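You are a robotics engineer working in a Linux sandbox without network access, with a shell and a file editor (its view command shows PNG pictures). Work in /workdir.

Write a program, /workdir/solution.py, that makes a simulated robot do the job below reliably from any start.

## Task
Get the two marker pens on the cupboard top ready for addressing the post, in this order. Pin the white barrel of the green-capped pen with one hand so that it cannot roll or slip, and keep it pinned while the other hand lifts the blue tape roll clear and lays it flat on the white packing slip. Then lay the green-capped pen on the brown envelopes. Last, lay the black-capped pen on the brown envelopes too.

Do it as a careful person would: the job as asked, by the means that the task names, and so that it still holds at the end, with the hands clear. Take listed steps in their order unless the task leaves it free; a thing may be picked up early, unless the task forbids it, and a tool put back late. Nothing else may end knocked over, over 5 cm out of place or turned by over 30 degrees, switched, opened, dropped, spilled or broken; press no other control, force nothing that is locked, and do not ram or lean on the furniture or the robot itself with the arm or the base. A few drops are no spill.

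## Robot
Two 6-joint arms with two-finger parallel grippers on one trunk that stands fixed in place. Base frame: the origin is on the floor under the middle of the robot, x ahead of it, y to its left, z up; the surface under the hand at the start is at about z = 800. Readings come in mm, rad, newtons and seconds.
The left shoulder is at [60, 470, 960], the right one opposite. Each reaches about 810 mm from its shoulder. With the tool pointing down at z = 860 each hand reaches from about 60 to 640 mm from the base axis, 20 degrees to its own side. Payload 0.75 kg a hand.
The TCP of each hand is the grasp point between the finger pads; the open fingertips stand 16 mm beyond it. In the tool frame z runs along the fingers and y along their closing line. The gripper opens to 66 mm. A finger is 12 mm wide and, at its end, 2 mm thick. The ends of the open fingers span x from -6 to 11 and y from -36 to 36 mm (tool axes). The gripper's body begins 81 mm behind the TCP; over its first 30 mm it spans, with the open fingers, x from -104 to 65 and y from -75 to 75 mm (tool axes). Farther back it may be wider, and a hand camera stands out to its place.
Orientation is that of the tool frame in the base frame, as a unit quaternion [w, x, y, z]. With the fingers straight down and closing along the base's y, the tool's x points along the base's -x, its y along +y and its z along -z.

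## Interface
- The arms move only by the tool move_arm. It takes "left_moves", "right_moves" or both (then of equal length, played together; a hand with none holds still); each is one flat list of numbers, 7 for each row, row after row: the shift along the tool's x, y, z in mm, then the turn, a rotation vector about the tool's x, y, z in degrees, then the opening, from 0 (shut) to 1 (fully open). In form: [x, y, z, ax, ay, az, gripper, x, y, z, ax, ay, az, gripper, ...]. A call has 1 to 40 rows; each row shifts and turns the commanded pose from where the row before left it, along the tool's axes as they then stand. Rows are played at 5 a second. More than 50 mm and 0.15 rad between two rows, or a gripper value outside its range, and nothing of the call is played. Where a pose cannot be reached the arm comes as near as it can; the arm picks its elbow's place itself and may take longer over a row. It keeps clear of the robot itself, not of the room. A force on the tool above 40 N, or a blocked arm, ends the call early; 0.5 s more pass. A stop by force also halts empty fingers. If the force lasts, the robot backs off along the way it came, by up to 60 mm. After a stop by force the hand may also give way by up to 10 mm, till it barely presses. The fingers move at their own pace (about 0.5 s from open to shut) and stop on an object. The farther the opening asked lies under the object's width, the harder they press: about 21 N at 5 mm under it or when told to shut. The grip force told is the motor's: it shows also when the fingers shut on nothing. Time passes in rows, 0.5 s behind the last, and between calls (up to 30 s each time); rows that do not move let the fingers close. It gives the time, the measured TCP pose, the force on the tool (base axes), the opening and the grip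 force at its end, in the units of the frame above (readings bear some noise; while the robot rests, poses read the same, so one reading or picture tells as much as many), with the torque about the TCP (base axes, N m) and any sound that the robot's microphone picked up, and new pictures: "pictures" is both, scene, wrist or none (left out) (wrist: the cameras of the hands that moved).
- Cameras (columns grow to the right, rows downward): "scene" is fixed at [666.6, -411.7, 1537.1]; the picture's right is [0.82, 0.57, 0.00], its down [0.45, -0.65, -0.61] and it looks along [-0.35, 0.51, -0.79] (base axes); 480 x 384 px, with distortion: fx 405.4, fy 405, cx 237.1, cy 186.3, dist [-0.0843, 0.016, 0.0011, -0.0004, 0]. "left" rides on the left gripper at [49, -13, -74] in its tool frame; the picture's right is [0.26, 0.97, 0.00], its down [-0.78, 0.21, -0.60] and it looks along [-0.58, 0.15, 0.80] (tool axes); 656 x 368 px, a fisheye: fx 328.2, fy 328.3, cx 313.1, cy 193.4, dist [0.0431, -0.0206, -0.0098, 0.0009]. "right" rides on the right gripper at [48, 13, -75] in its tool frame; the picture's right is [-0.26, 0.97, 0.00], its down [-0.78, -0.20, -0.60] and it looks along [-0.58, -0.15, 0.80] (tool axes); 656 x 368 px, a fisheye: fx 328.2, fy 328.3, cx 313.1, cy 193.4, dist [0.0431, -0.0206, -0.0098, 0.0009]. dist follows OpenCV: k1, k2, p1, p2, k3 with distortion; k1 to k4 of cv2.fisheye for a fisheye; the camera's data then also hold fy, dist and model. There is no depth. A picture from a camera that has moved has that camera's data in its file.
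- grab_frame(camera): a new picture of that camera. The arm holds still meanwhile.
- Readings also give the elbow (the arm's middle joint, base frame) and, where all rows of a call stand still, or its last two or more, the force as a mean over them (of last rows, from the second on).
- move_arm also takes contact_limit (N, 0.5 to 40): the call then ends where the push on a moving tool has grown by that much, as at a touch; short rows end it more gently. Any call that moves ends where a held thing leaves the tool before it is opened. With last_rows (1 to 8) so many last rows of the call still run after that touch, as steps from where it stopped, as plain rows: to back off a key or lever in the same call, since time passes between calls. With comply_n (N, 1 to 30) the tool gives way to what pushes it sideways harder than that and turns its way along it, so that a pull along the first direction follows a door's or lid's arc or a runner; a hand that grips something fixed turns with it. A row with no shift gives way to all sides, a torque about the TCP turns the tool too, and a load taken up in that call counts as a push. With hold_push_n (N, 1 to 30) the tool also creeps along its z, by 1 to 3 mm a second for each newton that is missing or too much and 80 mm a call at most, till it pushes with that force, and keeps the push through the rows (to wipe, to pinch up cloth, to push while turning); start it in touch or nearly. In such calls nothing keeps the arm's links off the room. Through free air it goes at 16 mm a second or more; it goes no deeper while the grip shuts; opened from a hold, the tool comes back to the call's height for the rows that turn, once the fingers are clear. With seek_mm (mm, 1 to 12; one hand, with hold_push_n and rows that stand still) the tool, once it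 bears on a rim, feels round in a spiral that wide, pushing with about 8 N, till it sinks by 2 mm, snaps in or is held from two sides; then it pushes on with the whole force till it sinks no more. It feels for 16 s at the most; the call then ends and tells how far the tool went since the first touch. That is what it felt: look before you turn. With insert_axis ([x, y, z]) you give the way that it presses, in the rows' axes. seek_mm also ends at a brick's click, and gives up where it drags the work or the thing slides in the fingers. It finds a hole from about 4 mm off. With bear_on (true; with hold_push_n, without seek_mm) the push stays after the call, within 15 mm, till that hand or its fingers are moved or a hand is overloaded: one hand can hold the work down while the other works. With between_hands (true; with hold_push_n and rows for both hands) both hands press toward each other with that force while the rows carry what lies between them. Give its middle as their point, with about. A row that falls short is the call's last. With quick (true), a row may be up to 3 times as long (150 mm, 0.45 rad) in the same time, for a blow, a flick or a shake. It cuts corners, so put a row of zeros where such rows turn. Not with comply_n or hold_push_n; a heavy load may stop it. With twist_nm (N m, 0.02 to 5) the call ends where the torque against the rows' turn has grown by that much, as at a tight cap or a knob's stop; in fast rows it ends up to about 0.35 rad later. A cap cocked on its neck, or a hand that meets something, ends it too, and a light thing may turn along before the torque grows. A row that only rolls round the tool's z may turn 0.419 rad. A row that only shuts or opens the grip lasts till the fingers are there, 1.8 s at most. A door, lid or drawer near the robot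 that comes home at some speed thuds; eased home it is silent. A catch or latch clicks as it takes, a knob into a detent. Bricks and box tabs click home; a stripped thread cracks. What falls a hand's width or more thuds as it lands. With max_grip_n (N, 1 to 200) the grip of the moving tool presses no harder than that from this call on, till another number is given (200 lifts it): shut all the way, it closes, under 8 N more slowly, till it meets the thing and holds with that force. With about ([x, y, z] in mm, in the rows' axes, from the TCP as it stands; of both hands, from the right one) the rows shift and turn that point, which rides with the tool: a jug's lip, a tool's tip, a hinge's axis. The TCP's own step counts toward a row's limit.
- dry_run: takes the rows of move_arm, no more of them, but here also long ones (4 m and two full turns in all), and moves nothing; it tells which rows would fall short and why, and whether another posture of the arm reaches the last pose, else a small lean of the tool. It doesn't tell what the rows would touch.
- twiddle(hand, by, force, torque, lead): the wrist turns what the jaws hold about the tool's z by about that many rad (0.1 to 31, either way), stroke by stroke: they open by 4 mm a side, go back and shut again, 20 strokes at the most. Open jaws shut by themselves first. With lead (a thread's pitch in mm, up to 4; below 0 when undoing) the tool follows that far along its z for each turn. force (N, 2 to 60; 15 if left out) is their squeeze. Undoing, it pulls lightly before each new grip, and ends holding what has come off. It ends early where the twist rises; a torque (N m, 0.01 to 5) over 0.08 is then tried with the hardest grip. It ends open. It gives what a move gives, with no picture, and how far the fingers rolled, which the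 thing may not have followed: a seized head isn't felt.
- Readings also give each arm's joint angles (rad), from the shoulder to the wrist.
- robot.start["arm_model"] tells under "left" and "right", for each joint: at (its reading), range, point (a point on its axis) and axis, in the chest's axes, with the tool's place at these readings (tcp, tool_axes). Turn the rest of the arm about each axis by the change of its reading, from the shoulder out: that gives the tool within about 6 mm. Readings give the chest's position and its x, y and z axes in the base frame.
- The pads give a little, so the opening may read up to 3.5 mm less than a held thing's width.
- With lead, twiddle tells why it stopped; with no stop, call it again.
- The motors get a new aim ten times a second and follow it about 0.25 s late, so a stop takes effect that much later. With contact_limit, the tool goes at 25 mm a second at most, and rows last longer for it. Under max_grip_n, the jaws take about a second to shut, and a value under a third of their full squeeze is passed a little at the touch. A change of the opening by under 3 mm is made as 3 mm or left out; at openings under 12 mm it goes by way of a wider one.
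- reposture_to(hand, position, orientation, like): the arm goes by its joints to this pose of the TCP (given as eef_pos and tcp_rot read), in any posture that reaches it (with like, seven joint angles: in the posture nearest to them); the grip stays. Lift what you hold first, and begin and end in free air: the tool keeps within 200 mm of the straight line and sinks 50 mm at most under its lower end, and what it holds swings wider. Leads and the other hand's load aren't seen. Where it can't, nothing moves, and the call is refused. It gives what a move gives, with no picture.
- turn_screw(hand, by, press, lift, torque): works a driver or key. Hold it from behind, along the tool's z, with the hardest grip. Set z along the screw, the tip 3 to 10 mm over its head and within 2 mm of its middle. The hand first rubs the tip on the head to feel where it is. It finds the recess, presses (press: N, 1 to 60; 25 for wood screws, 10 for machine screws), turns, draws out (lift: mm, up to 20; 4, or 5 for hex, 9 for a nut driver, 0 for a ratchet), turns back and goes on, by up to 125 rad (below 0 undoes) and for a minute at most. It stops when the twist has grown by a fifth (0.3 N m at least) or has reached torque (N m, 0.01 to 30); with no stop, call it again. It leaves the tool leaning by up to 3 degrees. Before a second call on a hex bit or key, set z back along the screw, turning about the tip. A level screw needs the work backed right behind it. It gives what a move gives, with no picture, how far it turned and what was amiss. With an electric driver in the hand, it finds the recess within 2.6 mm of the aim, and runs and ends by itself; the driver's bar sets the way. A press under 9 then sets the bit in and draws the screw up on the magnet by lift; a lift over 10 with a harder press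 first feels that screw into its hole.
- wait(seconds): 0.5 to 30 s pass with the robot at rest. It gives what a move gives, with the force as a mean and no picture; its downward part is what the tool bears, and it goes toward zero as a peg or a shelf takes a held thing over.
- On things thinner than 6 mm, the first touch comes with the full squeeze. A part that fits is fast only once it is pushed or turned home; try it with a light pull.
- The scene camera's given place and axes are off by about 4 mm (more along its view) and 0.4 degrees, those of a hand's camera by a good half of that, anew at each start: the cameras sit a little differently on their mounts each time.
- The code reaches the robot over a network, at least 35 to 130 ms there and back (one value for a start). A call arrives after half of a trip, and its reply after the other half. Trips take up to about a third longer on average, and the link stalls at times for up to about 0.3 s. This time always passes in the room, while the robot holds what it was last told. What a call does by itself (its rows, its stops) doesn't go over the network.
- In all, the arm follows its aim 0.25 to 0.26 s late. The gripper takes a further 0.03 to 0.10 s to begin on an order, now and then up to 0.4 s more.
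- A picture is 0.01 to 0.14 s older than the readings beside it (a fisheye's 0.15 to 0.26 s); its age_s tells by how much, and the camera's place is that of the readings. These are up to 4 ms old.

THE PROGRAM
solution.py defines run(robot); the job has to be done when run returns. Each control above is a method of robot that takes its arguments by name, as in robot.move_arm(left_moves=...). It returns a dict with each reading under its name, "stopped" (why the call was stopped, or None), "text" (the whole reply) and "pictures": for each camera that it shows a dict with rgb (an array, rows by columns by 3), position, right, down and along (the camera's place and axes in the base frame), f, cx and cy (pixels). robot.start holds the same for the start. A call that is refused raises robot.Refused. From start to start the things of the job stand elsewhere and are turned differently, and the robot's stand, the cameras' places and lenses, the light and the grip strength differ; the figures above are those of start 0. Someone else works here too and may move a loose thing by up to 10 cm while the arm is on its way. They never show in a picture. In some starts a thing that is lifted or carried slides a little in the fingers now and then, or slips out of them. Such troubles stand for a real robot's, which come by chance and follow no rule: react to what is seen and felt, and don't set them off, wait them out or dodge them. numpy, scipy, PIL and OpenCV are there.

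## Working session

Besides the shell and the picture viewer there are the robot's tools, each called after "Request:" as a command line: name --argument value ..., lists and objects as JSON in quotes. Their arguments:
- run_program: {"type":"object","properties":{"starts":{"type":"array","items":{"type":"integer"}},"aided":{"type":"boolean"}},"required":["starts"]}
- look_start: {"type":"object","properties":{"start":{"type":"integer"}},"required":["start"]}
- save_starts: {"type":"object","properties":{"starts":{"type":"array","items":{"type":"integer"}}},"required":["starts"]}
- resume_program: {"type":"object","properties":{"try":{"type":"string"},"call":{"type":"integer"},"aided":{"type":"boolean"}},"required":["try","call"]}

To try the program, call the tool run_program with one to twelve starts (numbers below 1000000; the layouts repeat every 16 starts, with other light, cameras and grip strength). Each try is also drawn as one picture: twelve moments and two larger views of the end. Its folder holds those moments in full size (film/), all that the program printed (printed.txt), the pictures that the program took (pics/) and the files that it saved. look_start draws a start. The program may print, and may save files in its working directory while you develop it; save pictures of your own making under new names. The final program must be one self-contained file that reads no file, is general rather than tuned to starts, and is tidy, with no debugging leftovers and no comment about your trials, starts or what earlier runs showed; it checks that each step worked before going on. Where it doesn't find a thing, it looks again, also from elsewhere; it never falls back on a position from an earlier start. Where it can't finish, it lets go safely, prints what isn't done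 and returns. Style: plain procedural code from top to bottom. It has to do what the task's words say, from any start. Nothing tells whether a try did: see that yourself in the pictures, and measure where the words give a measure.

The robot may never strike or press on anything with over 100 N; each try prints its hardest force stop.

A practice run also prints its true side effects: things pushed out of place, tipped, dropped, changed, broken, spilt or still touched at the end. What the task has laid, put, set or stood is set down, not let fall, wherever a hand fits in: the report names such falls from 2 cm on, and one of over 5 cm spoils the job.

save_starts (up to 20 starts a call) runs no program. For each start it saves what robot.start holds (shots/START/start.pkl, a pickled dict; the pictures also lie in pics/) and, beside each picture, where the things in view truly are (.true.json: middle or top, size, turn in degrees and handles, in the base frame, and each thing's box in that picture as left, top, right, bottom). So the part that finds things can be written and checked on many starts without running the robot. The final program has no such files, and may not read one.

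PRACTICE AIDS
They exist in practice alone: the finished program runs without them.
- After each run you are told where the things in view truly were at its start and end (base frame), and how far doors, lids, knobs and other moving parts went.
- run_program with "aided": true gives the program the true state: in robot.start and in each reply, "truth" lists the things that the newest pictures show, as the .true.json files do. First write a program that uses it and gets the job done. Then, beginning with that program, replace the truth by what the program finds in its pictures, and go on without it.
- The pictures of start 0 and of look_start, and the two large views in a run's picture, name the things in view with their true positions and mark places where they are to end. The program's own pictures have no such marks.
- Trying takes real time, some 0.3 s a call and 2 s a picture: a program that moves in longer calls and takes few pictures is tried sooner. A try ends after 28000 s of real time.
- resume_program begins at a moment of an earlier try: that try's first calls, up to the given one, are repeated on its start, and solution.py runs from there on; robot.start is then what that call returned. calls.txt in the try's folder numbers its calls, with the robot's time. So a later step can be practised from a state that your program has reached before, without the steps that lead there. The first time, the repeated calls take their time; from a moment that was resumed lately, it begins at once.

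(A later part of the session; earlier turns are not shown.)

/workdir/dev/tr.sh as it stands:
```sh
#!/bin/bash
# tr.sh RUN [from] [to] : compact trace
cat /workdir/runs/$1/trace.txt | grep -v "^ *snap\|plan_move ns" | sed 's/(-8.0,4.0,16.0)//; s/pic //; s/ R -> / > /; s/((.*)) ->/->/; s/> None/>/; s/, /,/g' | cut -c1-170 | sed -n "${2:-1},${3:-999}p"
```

Request:
run_program --starts '[2000,2008,2009,2010,2012,2001,2015,2011,2002,2007,2004,2003]'

```text
start 2000: the program ran to its end; ended at 404 s after 258 calls; force stops 0; side effects: none; picture: runs/021_start2000/film.png
truly, at the start (base frame, mm): marker pen middle [400.0, 39.0, 809.0], turned 90.0 degrees; masking tape middle [401.0, 98.0, 822.0], turned -89.0 degrees; packing slip middle [554.0, 229.0, 800.0], turned 1.0 degrees; bundle of envelopes middle [429.0, -128.0, 807.0], turned -7.0 degrees; marker pen middle [619.0, -43.0, 809.0], turned 101.0 degrees; sponge middle [440.0, -300.0, 816.0]; right packing cupboard door middle [307.0, -153.0, 640.0], turned to 0.0 degrees (shut 0.0, open 108.0); spray bottle trigger middle [680.0, -303.0, 1025.0], turned to -0.0 degrees (shut 0.0, open 20.0); spray bottle middle [680.0, -340.0, 935.0], turned -90.0 degrees
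truly, at the end (base frame, mm): marker pen middle [427.0, -141.0, 823.0], turned 169.0 degrees; masking tape middle [551.0, 228.0, 813.0], turned -42.0 degrees; packing slip middle [554.0, 229.0, 800.0], turned 1.0 degrees; bundle of envelopes middle [429.0, -128.0, 807.0], turned -7.0 degrees; marker pen middle [711.0, -59.0, 810.0], turned 91.0 degrees; sponge middle [440.0, -300.0, 816.0]; right packing cupboard door middle [307.0, -153.0, 640.0], turned to 0.0 degrees (shut 0.0, open 108.0); left packing cupboard door middle [307.0, 393.0, 640.0], turned to 0.0 degrees (shut 0.0, open 108.0)
truly, parts that move: right packing cupboard door turns from 0 (shut) to 108 (open) degrees: 0 at the start, 0 to 0 on the way, 0 at the end; spray bottle trigger turns from 0 (shut) to 20 (open) degrees: -0 at the start, -0 to -0 on the way, -0 at the end; left packing cupboard door turns from 0 (shut) to 108 (open) degrees: 0 at the start, 0 to 0 on the way, 0 at the end
Stopped: the black-capped pen could not be reached or set down on the envelopes.
Not done: lay the black-capped pen on the envelopes.

start 2008: the program ran to its end; ended at 403 s after 294 calls; force stops 0; side effects: none; picture: runs/021_start2008/film.png
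truly, at the start (base frame, mm): marker pen middle [400.0, 39.0, 809.0], turned 90.0 degrees; masking tape middle [401.0, 98.0, 822.0], turned -89.0 degrees; packing slip middle [533.0, 216.0, 800.0], turned 46.0 degrees; bundle of envelopes middle [436.0, -144.0, 807.0], turned 180.0 degrees; marker pen middle [600.0, -5.0, 809.0], turned 149.0 degrees; sponge middle [440.0, -300.0, 816.0]; right packing cupboard door middle [307.0, -153.0, 640.0], turned to 0.0 degrees (shut 0.0, open 108.0); spray bottle trigger middle [680.0, -303.0, 1025.0], turned to -0.0 degrees (shut 0.0, open 20.0); spray bottle middle [680.0, -340.0, 935.0], turned -90.0 degrees
truly, at the end (base frame, mm): marker pen middle [431.0, -159.0, 823.0], turned -3.0 degrees; masking tape middle [535.0, 218.0, 813.0], turned -49.0 degrees; packing slip middle [533.0, 216.0, 800.0], turned 46.0 degrees; bundle of envelopes middle [436.0, -144.0, 807.0], turned 180.0 degrees; marker pen middle [445.0, -114.0, 823.0], turned -179.0 degrees; sponge middle [440.0, -300.0, 816.0]; right packing cupboard door middle [307.0, -153.0, 640.0], turned to 0.0 degrees (shut 0.0, open 108.0); left packing cupboard door middle [307.0, 393.0, 640.0], turned to 0.0 degrees (shut 0.0, open 108.0)
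truly, parts that move: right packing cupboard door turns from 0 (shut) to 108 (open) degrees: 0 at the start, 0 to 0 on the way, 0 at the end; spray bottle trigger turns from 0 (shut) to 20 (open) degrees: -0 at the start, -0 to -0 on the way, -0 at the end; left packing cupboard door turns from 0 (shut) to 108 (open) degrees: 0 at the start, 0 to 0 on the way, 0 at the end
All done.

start 2009: the program ran to its end; ended at 339 s after 237 calls; force stops 0; side effects: none; picture: runs/021_start2009/film.png
truly, at the start (base frame, mm): marker pen middle [450.0, -111.0, 809.0], turned 90.0 degrees; masking tape middle [451.0, -52.0, 822.0], turned -89.0 degrees; packing slip middle [463.0, 152.0, 800.0], turned -20.0 degrees; bundle of envelopes middle [500.0, -291.0, 807.0], turned -169.0 degrees; marker pen middle [707.0, -172.0, 809.0], turned -21.0 degrees; left packing cupboard door middle [357.0, 243.0, 640.0], turned to 0.0 degrees (shut 0.0, open 108.0); sponge middle [490.0, -450.0, 816.0]
truly, at the end (base frame, mm): marker pen middle [496.0, -303.0, 823.0], turned 10.0 degrees; masking tape middle [461.0, 153.0, 813.0], turned -96.0 degrees; packing slip middle [463.0, 152.0, 800.0], turned -20.0 degrees; bundle of envelopes middle [500.0, -291.0, 807.0], turned -169.0 degrees; marker pen middle [501.0, -255.0, 823.0], turned 11.0 degrees; left packing cupboard door middle [357.0, 243.0, 640.0], turned to 0.0 degrees (shut 0.0, open 108.0); right packing cupboard door middle [357.0, -303.0, 640.0], turned to 0.0 degrees (shut 0.0, open 108.0); sponge middle [490.0, -450.0, 816.0]
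truly, parts that move: left packing cupboard door turns from 0 (shut) to 108 (open) degrees: 0 at the start, 0 to 0 on the way, 0 at the end; right packing cupboard door turns from 0 (shut) to 108 (open) degrees: 0 at the start, 0 to 0 on the way, 0 at the end; spray bottle trigger turns from 0 (shut) to 20 (open) degrees: -0 at the start, -0 to -0 on the way, -0 at the end
All done.

start 2010: the program ran to its end; ended at 327 s after 228 calls; force stops 0; side effects: none; picture: runs/021_start2010/film.png
truly, at the start (base frame, mm): marker pen middle [450.0, -111.0, 809.0], turned 90.0 degrees; masking tape middle [451.0, -52.0, 822.0], turned -89.0 degrees; packing slip middle [553.0, 216.0, 800.0], turned 107.0 degrees; bundle of envelopes middle [499.0, -303.0, 807.0], turned -171.0 degrees; marker pen middle [679.0, -133.0, 809.0], turned 51.0 degrees; sponge middle [490.0, -450.0, 816.0]; right packing cupboard door middle [357.0, -303.0, 640.0], turned to 0.0 degrees (shut 0.0, open 108.0); spray bottle trigger middle [730.0, -453.0, 1025.0], turned to -0.0 degrees (shut 0.0, open 20.0)
truly, at the end (base frame, mm): marker pen middle [495.0, -320.0, 823.0], turned 12.0 degrees; masking tape middle [556.0, 215.0, 813.0], turned -87.0 degrees; packing slip middle [554.0, 215.0, 800.0], turned 107.0 degrees; bundle of envelopes middle [496.0, -297.0, 807.0], turned -171.0 degrees; marker pen middle [480.0, -283.0, 823.0], turned 10.0 degrees; left packing cupboard door middle [357.0, 243.0, 640.0], turned to 0.0 degrees (shut 0.0, open 108.0); sponge middle [490.0, -450.0, 816.0]; right packing cupboard door middle [357.0, -303.0, 640.0], turned to 0.0 degrees (shut 0.0, open 108.0)
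truly, parts that move: right packing cupboard door turns from 0 (shut) to 108 (open) degrees: 0 at the start, 0 to 0 on the way, 0 at the end; spray bottle trigger turns from 0 (shut) to 20 (open) degrees: -0 at the start, -0 to -0 on the way, -0 at the end; left packing cupboard door turns from 0 (shut) to 108 (open) degrees: 0 at the start, 0 to 0 on the way, 0 at the end
All done.

start 2012: the program ran to its end; ended at 435 s after 297 calls; force stops 0; side effects: none; picture: runs/021_start2012/film.png
truly, at the start (base frame, mm): marker pen middle [400.0, 39.0, 809.0], turned 90.0 degrees; masking tape middle [401.0, 98.0, 822.0], turned -89.0 degrees; packing slip middle [415.0, 260.0, 800.0], turned 153.0 degrees; bundle of envelopes middle [557.0, -100.0, 807.0], turned 101.0 degrees; marker pen middle [601.0, 124.0, 809.0], turned -159.0 degrees; sponge middle [440.0, -300.0, 816.0]; right packing cupboard door middle [307.0, -153.0, 640.0], turned to 0.0 degrees (shut 0.0, open 108.0); spray bottle trigger middle [680.0, -303.0, 1025.0], turned to -0.0 degrees (shut 0.0, open 20.0); spray bottle middle [680.0, -340.0, 935.0], turned -90.0 degrees
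truly, at the end (base frame, mm): marker pen middle [536.0, -103.0, 823.0], turned 95.0 degrees; masking tape middle [415.0, 264.0, 813.0], turned -89.0 degrees; packing slip middle [415.0, 260.0, 800.0], turned 153.0 degrees; bundle of envelopes middle [555.0, -99.0, 807.0], turned 101.0 degrees; marker pen middle [588.0, -115.0, 822.0], turned 91.0 degrees; sponge middle [440.0, -300.0, 816.0]; right packing cupboard door middle [307.0, -153.0, 640.0], turned to 0.0 degrees (shut 0.0, open 108.0); left packing cupboard door middle [307.0, 393.0, 640.0], turned to 0.0 degrees (shut 0.0, open 108.0)
truly, parts that move: right packing cupboard door turns from 0 (shut) to 108 (open) degrees: 0 at the start, 0 to 0 on the way, 0 at the end; spray bottle trigger turns from 0 (shut) to 20 (open) degrees: -0 at the start, -0 to -0 on the way, -0 at the end; left packing cupboard door turns from 0 (shut) to 108 (open) degrees: 0 at the start, 0 to 0 on the way, 0 at the end
All done.

start 2001: the program ran to its end; ended at 406 s after 294 calls; force stops 0; side effects: none; picture: runs/021_start2001/film.png
truly, at the start (base frame, mm): marker pen middle [450.0, 89.0, 809.0], turned 90.0 degrees; masking tape middle [451.0, 148.0, 822.0], turned -89.0 degrees; packing slip middle [557.0, 381.0, 800.0], turned 127.0 degrees; bundle of envelopes middle [510.0, -100.0, 807.0], turned 0.0 degrees; marker pen middle [602.0, 55.0, 809.0], turned -91.0 degrees; sponge middle [490.0, -250.0, 816.0]; right packing cupboard door middle [357.0, -103.0, 640.0], turned to 0.0 degrees (shut 0.0, open 108.0); spray bottle trigger middle [730.0, -253.0, 1025.0], turned to -0.0 degrees (shut 0.0, open 20.0)
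truly, at the end (base frame, mm): marker pen middle [499.0, -107.0, 823.0], turned -2.0 degrees; masking tape middle [557.0, 380.0, 813.0], turned -12.0 degrees; packing slip middle [557.0, 381.0, 800.0], turned 127.0 degrees; bundle of envelopes middle [509.0, -101.0, 807.0], turned 0.0 degrees; marker pen middle [500.0, -60.0, 823.0], turned -178.0 degrees; sponge middle [490.0, -250.0, 816.0]; right packing cupboard door middle [357.0, -103.0, 640.0], turned to 0.0 degrees (shut 0.0, open 108.0)
truly, parts that move: right packing cupboard door turns from 0 (shut) to 108 (open) degrees: 0 at the start, 0 to 0 on the way, 0 at the end; spray bottle trigger turns from 0 (shut) to 20 (open) degrees: -0 at the start, -0 to -0 on the way, -0 at the end; left packing cupboard door turns from 0 (shut) to 108 (open) degrees: 0 at the start, 0 to 0 on the way, 0 at the end
All done.

start 2015: the program ran to its end; ended at 434 s after 294 calls; force stops 0; side effects: none; picture: runs/021_start2015/film.png
truly, at the start (base frame, mm): marker pen middle [450.0, 89.0, 809.0], turned 90.0 degrees; masking tape middle [451.0, 148.0, 822.0], turned -89.0 degrees; packing slip middle [570.0, 401.0, 800.0], turned -101.0 degrees; bundle of envelopes middle [510.0, -100.0, 807.0], turned 0.0 degrees; marker pen middle [601.0, 84.0, 809.0], turned 15.0 degrees; sponge middle [490.0, -250.0, 816.0]; right packing cupboard door middle [357.0, -103.0, 640.0], turned to 0.0 degrees (shut 0.0, open 108.0); spray bottle trigger middle [730.0, -253.0, 1025.0], turned to -0.0 degrees (shut 0.0, open 20.0)
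truly, at the end (base frame, mm): marker pen middle [516.0, -132.0, 823.0], turned 0.0 degrees; masking tape middle [567.0, 402.0, 813.0], turned -6.0 degrees; packing slip middle [570.0, 401.0, 800.0], turned -101.0 degrees; bundle of envelopes middle [509.0, -104.0, 807.0], turned 0.0 degrees; marker pen middle [522.0, -85.0, 823.0], turned 0.0 degrees; sponge middle [490.0, -250.0, 816.0]; right packing cupboard door middle [357.0, -103.0, 640.0], turned to 0.0 degrees (shut 0.0, open 108.0)
truly, parts that move: right packing cupboard door turns from 0 (shut) to 108 (open) degrees: 0 at the start, 0 to 0 on the way, 0 at the end; spray bottle trigger turns from 0 (shut) to 20 (open) degrees: -0 at the start, -0 to -0 on the way, -0 at the end; left packing cupboard door turns from 0 (shut) to 108 (open) degrees: 0 at the start, 0 to 0 on the way, 0 at the end
All done.

start 2011: the program ran to its end; ended at 433 s after 317 calls; force stops 0; side effects: none; picture: runs/021_start2011/film.png
truly, at the start (base frame, mm): marker pen middle [400.0, -11.0, 809.0], turned 90.0 degrees; masking tape middle [401.0, 48.0, 822.0], turned -89.0 degrees; packing slip middle [521.0, 252.0, 800.0], turned 67.0 degrees; bundle of envelopes middle [536.0, -141.0, 807.0], turned -108.0 degrees; marker pen middle [534.0, 60.0, 809.0], turned -63.0 degrees; sponge middle [440.0, -350.0, 816.0]; spray bottle trigger middle [680.0, -353.0, 1025.0], turned to -0.0 degrees (shut 0.0, open 20.0); right packing cupboard door middle [307.0, -203.0, 640.0], turned to 0.0 degrees (shut 0.0, open 108.0); spray bottle middle [680.0, -390.0, 935.0], turned -90.0 degrees; packing tape roll middle [720.0, 306.0, 872.0], turned -90.0 degrees; left packing cupboard door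 middle [307.0, 343.0, 640.0], turned to 0.0 degrees (shut 0.0, open 108.0); packing tape roll middle [720.0, 306.0, 824.0], turned -90.0 degrees; packing tape roll middle [720.0, 418.0, 872.0], turned -90.0 degrees
truly, at the end (base frame, mm): marker pen middle [517.0, -138.0, 823.0], turned 73.0 degrees; masking tape middle [522.0, 252.0, 813.0], turned -58.0 degrees; packing slip middle [521.0, 252.0, 800.0], turned 67.0 degrees; bundle of envelopes middle [537.0, -141.0, 807.0], turned -108.0 degrees; marker pen middle [557.0, -146.0, 823.0], turned -107.0 degrees; sponge middle [440.0, -350.0, 816.0]; right packing cupboard door middle [307.0, -203.0, 640.0], turned to 0.0 degrees (shut 0.0, open 108.0); left packing cupboard door middle [307.0, 343.0, 640.0], turned to 0.0 degrees (shut 0.0, open 108.0)
truly, parts that move: spray bottle trigger turns from 0 (shut) to 20 (open) degrees: -0 at the start, -0 to -0 on the way, -0 at the end; right packing cupboard door turns from 0 (shut) to 108 (open) degrees: 0 at the start, 0 to 0 on the way, 0 at the end; left packing cupboard door turns from 0 (shut) to 108 (open) degrees: 0 at the start, 0 to 0 on the way, 0 at the end
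All done.

start 2002: the program ran to its end; ended at 389 s after 291 calls; force stops 0; side effects: none; picture: runs/021_start2002/film.png
truly, at the start (base frame, mm): marker pen middle [400.0, 39.0, 809.0], turned 90.0 degrees; masking tape middle [401.0, 98.0, 822.0], turned -89.0 degrees; packing slip middle [476.0, 228.0, 800.0], turned -49.0 degrees; bundle of envelopes middle [445.0, -166.0, 807.0], turned 2.0 degrees; marker pen middle [604.0, 99.0, 809.0], turned -98.0 degrees; sponge middle [440.0, -300.0, 816.0]; packing tape roll middle [720.0, 356.0, 872.0], turned -90.0 degrees; packing tape roll middle [720.0, 356.0, 824.0], turned -90.0 degrees; right packing cupboard door middle [307.0, -153.0, 640.0], turned to 0.0 degrees (shut 0.0, open 108.0); packing tape roll middle [720.0, 468.0, 872.0], turned -90.0 degrees; left packing cupboard door middle [307.0, 393.0, 640.0], turned to 0.0 degrees (shut 0.0, open 108.0)
truly, at the end (base frame, mm): marker pen middle [439.0, -183.0, 823.0], turned 8.0 degrees; masking tape middle [478.0, 226.0, 813.0], turned -89.0 degrees; packing slip middle [476.0, 228.0, 800.0], turned -49.0 degrees; bundle of envelopes middle [445.0, -166.0, 807.0], turned 2.0 degrees; marker pen middle [438.0, -140.0, 823.0], turned 3.0 degrees; sponge middle [440.0, -300.0, 816.0]; right packing cupboard door middle [307.0, -153.0, 640.0], turned to 0.0 degrees (shut 0.0, open 108.0); left packing cupboard door middle [307.0, 393.0, 640.0], turned to 0.0 degrees (shut 0.0, open 108.0)
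truly, parts that move: right packing cupboard door turns from 0 (shut) to 108 (open) degrees: 0 at the start, 0 to 0 on the way, 0 at the end; left packing cupboard door turns from 0 (shut) to 108 (open) degrees: 0 at the start, 0 to 0 on the way, 0 at the end; spray bottle trigger turns from 0 (shut) to 20 (open) degrees: -0 at the start, -0 to -0 on the way, -0 at the end
All done.

start 2007: the program ran to its end; ended at 328 s after 237 calls; force stops 0; side effects: none; picture: runs/021_start2007/film.png
truly, at the start (base frame, mm): marker pen middle [400.0, 39.0, 809.0], turned 90.0 degrees; masking tape middle [401.0, 98.0, 822.0], turned -89.0 degrees; packing slip middle [568.0, 284.0, 800.0], turned 74.0 degrees; bundle of envelopes middle [506.0, -128.0, 807.0], turned 174.0 degrees; marker pen middle [549.0, 60.0, 809.0], turned -112.0 degrees; sponge middle [440.0, -300.0, 816.0]; packing tape roll middle [720.0, 356.0, 872.0], turned -90.0 degrees; packing tape roll middle [720.0, 356.0, 824.0], turned -90.0 degrees; right packing cupboard door middle [307.0, -153.0, 640.0], turned to 0.0 degrees (shut 0.0, open 108.0); packing tape roll middle [720.0, 468.0, 872.0], turned -90.0 degrees; left packing cupboard door middle [307.0, 393.0, 640.0], turned to 0.0 degrees (shut 0.0, open 108.0); packing tape roll middle [720.0, 468.0, 824.0], turned -90.0 degrees
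truly, at the end (base frame, mm): marker pen middle [504.0, -148.0, 823.0], turned -4.0 degrees; masking tape middle [570.0, 287.0, 813.0], turned 6.0 degrees; packing slip middle [568.0, 284.0, 800.0], turned 74.0 degrees; bundle of envelopes middle [508.0, -128.0, 807.0], turned 174.0 degrees; marker pen middle [525.0, -112.0, 823.0], turned 172.0 degrees; sponge middle [440.0, -300.0, 816.0]; right packing cupboard door middle [307.0, -153.0, 640.0], turned to 0.0 degrees (shut 0.0, open 108.0); left packing cupboard door middle [307.0, 393.0, 640.0], turned to 0.0 degrees (shut 0.0, open 108.0)
truly, parts that move: right packing cupboard door turns from 0 (shut) to 108 (open) degrees: 0 at the start, 0 to 0 on the way, 0 at the end; left packing cupboard door turns from 0 (shut) to 108 (open) degrees: 0 at the start, 0 to 0 on the way, 0 at the end; spray bottle trigger turns from 0 (shut) to 20 (open) degrees: -0 at the start, -0 to -0 on the way, -0 at the end
All done.

start 2004: the program ran to its end; ended at 384 s after 285 calls; force stops 0; side effects: none; picture: runs/021_start2004/film.png
truly, at the start (base frame, mm): marker pen middle [400.0, 39.0, 809.0], turned 90.0 degrees; masking tape middle [401.0, 98.0, 822.0], turned -89.0 degrees; packing slip middle [462.0, 258.0, 800.0], turned 117.0 degrees; bundle of envelopes middle [472.0, -137.0, 807.0], turned 24.0 degrees; marker pen middle [591.0, 105.0, 809.0], turned -149.0 degrees; sponge middle [440.0, -300.0, 816.0]; right packing cupboard door middle [307.0, -153.0, 640.0], turned to 0.0 degrees (shut 0.0, open 108.0); spray bottle trigger middle [680.0, -303.0, 1025.0], turned to -0.0 degrees (shut 0.0, open 20.0); spray bottle middle [680.0, -340.0, 935.0], turned -90.0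 degrees; packing tape roll middle [720.0, 356.0, 872.0], turned -90.0 degrees
truly, at the end (base frame, mm): marker pen middle [474.0, -158.0, 823.0], turned 21.0 degrees; masking tape middle [460.0, 260.0, 813.0], turned -85.0 degrees; packing slip middle [462.0, 258.0, 800.0], turned 117.0 degrees; bundle of envelopes middle [472.0, -137.0, 807.0], turned 24.0 degrees; marker pen middle [459.0, -113.0, 823.0], turned -154.0 degrees; sponge middle [440.0, -300.0, 816.0]; right packing cupboard door middle [307.0, -153.0, 640.0], turned to 0.0 degrees (shut 0.0, open 108.0); left packing cupboard door middle [307.0, 393.0, 640.0], turned to 0.0 degrees (shut 0.0, open 108.0)
truly, parts that move: right packing cupboard door turns from 0 (shut) to 108 (open) degrees: 0 at the start, 0 to 0 on the way, 0 at the end; spray bottle trigger turns from 0 (shut) to 20 (open) degrees: -0 at the start, -0 to -0 on the way, -0 at the end; left packing cupboard door turns from 0 (shut) to 108 (open) degrees: 0 at the start, 0 to 0 on the way, 0 at the end
All done.

start 2003: the program ran to its end; ended at 432 s after 302 calls; force stops 0; side effects: none; picture: runs/021_start2003/film.png
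truly, at the start (base frame, mm): marker pen middle [400.0, 39.0, 809.0], turned 90.0 degrees; masking tape middle [400.0, 98.0, 823.0], turned -90.0 degrees; packing slip middle [432.0, 218.0, 800.0], turned -31.0 degrees; bundle of envelopes middle [456.0, -165.0, 807.0], turned 3.0 degrees; marker pen middle [573.0, 52.0, 809.0], turned -7.0 degrees; sponge middle [440.0, -300.0, 816.0]; right packing cupboard door middle [307.0, -153.0, 640.0], turned to 0.0 degrees (shut 0.0, open 108.0)
truly, at the end (base frame, mm): marker pen middle [449.0, -196.0, 824.0], turned 7.0 degrees; masking tape middle [435.0, 225.0, 813.0], turned -67.0 degrees; packing slip middle [432.0, 218.0, 800.0], turned -30.0 degrees; bundle of envelopes middle [456.0, -165.0, 807.0], turned 3.0 degrees; marker pen middle [462.0, -149.0, 823.0], turned 5.0 degrees; sponge middle [440.0, -300.0, 816.0]; right packing cupboard door middle [307.0, -153.0, 640.0], turned to 0.0 degrees (shut 0.0, open 108.0); left packing cupboard door middle [307.0, 393.0, 640.0], turned to 0.0 degrees (shut 0.0, open 108.0)
truly, parts that move: right packing cupboard door turns from 0 (shut) to 108 (open) degrees: 0 at the start, 0 to 0 on the way, 0 at the end; left packing cupboard door turns from 0 (shut) to 108 (open) degrees: 0 at the start, 0 to 0 on the way, 0 at the end; spray bottle trigger turns from 0 (shut) to 20 (open) degrees: -0 at the start, -0 to -0 on the way, -0 at the end
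All done.
```

```bash
cd /workdir; dev/tr.sh 021_start2000 | awk '/^lay_pen black/{f=1} f' | cut -c1-170 | head -80
```

```text
lay_pen black {
 plan_move right black -> (12.3,[right off0 turn180 pitch-39 slant[-30,6] <[431,-95,823] y356>])  (1s)
 plan_move left black -> (11.2,[left off45 turn0 pitch-46 slant[20,-6] <[395,33,809] y100>])  (1s)
 plan_move right black -> (10.5,[right off0 turn180 pitch-39 slant[-30,6] <[395,-2,809] y20>])  (1s)
 take black [right off0 turn180 pitch-39 slant[-30,6] <[431,-95,823] y356>] {
  travel right [568,-141,885] > @[568.9,-140.5,886.3] [250,-40,6] F[-10,-5,2] w65.6 t242 #177
  search black [619,-55,809] 170.0  doubted=() -> <[615,-53,825] y100 s0.84> 
  fit black <[615,-53,825] y100 s0.84> -> <[618,-49,818] y101 a0.44> 
  creep right [615,-55,851] > True @[614.7,-55.5,849.7] [252,-39,6] F[13,6,3] w65.6 t248 #181
   search black [618,-49,809] 22.0 [-10,0,10] (1.8) -> <[598,-41,819] y101 s0.18> 
   fit black <[598,-41,819] y101 s0.18> -> <[592,-42,821] y101 a-0.13> 
  confirm right black -> False 
  travel right [569,-137,885] > @[568.7,-136.8,890.0] [251,-39,6] F[17,9,-2] w65.6 t253 #186
  search black [618,-49,809] 170.0  doubted=() -> <[706,-61,825] y92 s0.82> 
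  fit black <[706,-61,825] y92 s0.82> -> <[711,-59,817] y91 a0.49> 
 } take -> False 
 plan_move right black -> (23.5,[right off-55 turn180 pitch-46 slant[-50,12] <[431,-95,823] y356>])  (1s)
 plan_move left black -> (inf,None)  (2s)
 plan_move right black -> (22.4,[right off-55 turn180 pitch-46 slant[-50,12] <[395,33,809] y20>])  (2s)
 take black [right off-55 turn180 pitch-46 slant[-50,12] <[431,-95,823] y356>] {
  travel right [618,-111,885] > @[615.4,-109.6,884.2] [220,-45,12] F[-12,-8,3] w65.6 t265 #190
  search black [711,-59,809] 170.0  doubted=() -> <[723,-65,813] y92 s0.87> 
  fit black <[723,-65,813] y92 s0.87> -> <[722,-65,807] y93 a0.59> 
 } take -> False 
 plan_move right black -> (inf,None)  (1s)
 plan_move left black -> (inf,None)  (1s)
 plan_move right black -> (inf,None)  (1s)
 find black [722,-65,809] {
  travel right [230,-200,1020] > @[227.2,-201.7,1025.0] [180,0,0] F[2,3,1] w65.6 t276 #194
  search black [722,-65,809] 220.0 (0.0) doubted=() -> <[710,-77,809] y92 s0.84> 
  travel right [601,-108,944] > @[601.8,-107.6,942.5] [212,-25,0] F[-13,-8,-1] w65.6 t282 #198
  search black [722,-65,809] 220.0  doubted=() -> <[708,-55,813] y96 s0.95> 
  fit black <[708,-55,813] y96 s0.95> -> <[711,-55,807] y94 a0.53> 
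 } find -> 
 plan_move right black -> (inf,None)  (1s)
 plan_move left black -> (inf,None)  (1s)
 plan_move right black -> (inf,None)  (1s)
 find black [711,-55,809] {
  travel right [230,-200,1020] > @[226.4,-202.1,1023.4] [180,0,0] F[4,8,5] w65.6 t293 #202
  search black [711,-55,809] 220.0 (0.0) doubted=() -> <[711,-77,809] y92 s0.85> 
  travel right [591,-100,944] > @[591.7,-98.6,941.6] [213,-25,0] F[-23,-17,-4] w65.6 t298 #206
  search black [711,-55,809] 220.0  doubted=() -> <[705,-55,813] y92 s0.96> 
  fit black <[705,-55,813] y92 s0.96> -> <[713,-54,806] y94 a0.54> 
 } find -> 
 plan_move right black -> (inf,None)  (1s)
 plan_move left black -> (inf,None)  (1s)
 plan_move right black -> (inf,None)  (1s)
 find black [713,-54,809] {
  travel right [230,-200,1020] > @[226.3,-202.1,1022.2] [180,0,0] F[5,10,4] w65.6 t309 #210
  search black [713,-54,809] 220.0 (0.0) doubted=() -> <[711,-78,809] y92 s0.83> 
  travel right [593,-100,944] > @[593.1,-97.5,941.4] [213,-25,0] F[-15,-9,0] w65.6 t315 #214
  search black [713,-54,809] 220.0  doubted=() -> <[705,-54,813] y92 s0.95> 
  fit black <[705,-54,813] y92 s0.95> -> <[712,-52,808] y93 a0.54> 
 } find -> 
 plan_move right black -> (inf,None)  (1s)
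 plan_move left black -> (inf,None)  (1s)
 plan_move right black -> (inf,None)  (1s)
 find black [712,-52,809] {
  travel right [230,-200,1020] > @[225.9,-202.5,1024.5] [180,0,0] F[4,6,6] w65.6 t325 #218
  search black [712,-52,809] 220.0 (0.0) doubted=() -> <[710,-76,809] y92 s0.84> 
  travel right [592,-99,944] > @[591.2,-97.0,941.2] [213,-25,0] F[-19,-14,-2] w65.6 t331 #222
  search black [712,-52,809] 220.0  doubted=() -> <[704,-54,813] y92 s0.96> 
  fit black <[704,-54,813] y92 s0.96> -> <[712,-53,806] y93 a0.56> 
 } find -> 
 plan_move right black -> (inf,None)  (1s)
 plan_move left black -> (inf,None)  (1s)
 plan_move right black -> (inf,None)  (1s)
 find black [712,-53,809] {
  travel right [230,-200,1020] > @[226.9,-202.3,1023.6] [180,0,0] F[6,7,7] w65.6 t341 #226
  search black [712,-53,809] 220.0 (0.0) doubted=() -> <[710,-77,809] y92 s0.85> 
  travel right [592,-99,944] > @[590.4,-98.9,941.6] [213,-25,0] F[-24,-16,-3] w65.6 t347 #230
  search black [712,-53,809] 220.0  doubted=() -> <[706,-55,813] y92 s0.96> 
  fit black <[706,-55,813] y92 s0.96> -> <[715,-54,806] y93 a0.56> 
 } find -> 
 plan_move right black -> (inf,None)  (1s)
 plan_move left black -> (inf,None)  (1s)
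 plan_move right black -> (inf,None)  (1s)
 find black [715,-54,809] {
  travel right [230,-200,1020] > @[226.7,-202.2,1024.8] [180,0,0] F[3,7,6] w65.6 t358 #234
  search black [715,-54,809] 220.0 (0.0) doubted=() -> <[711,-76,809] y92 s0.84> 
```

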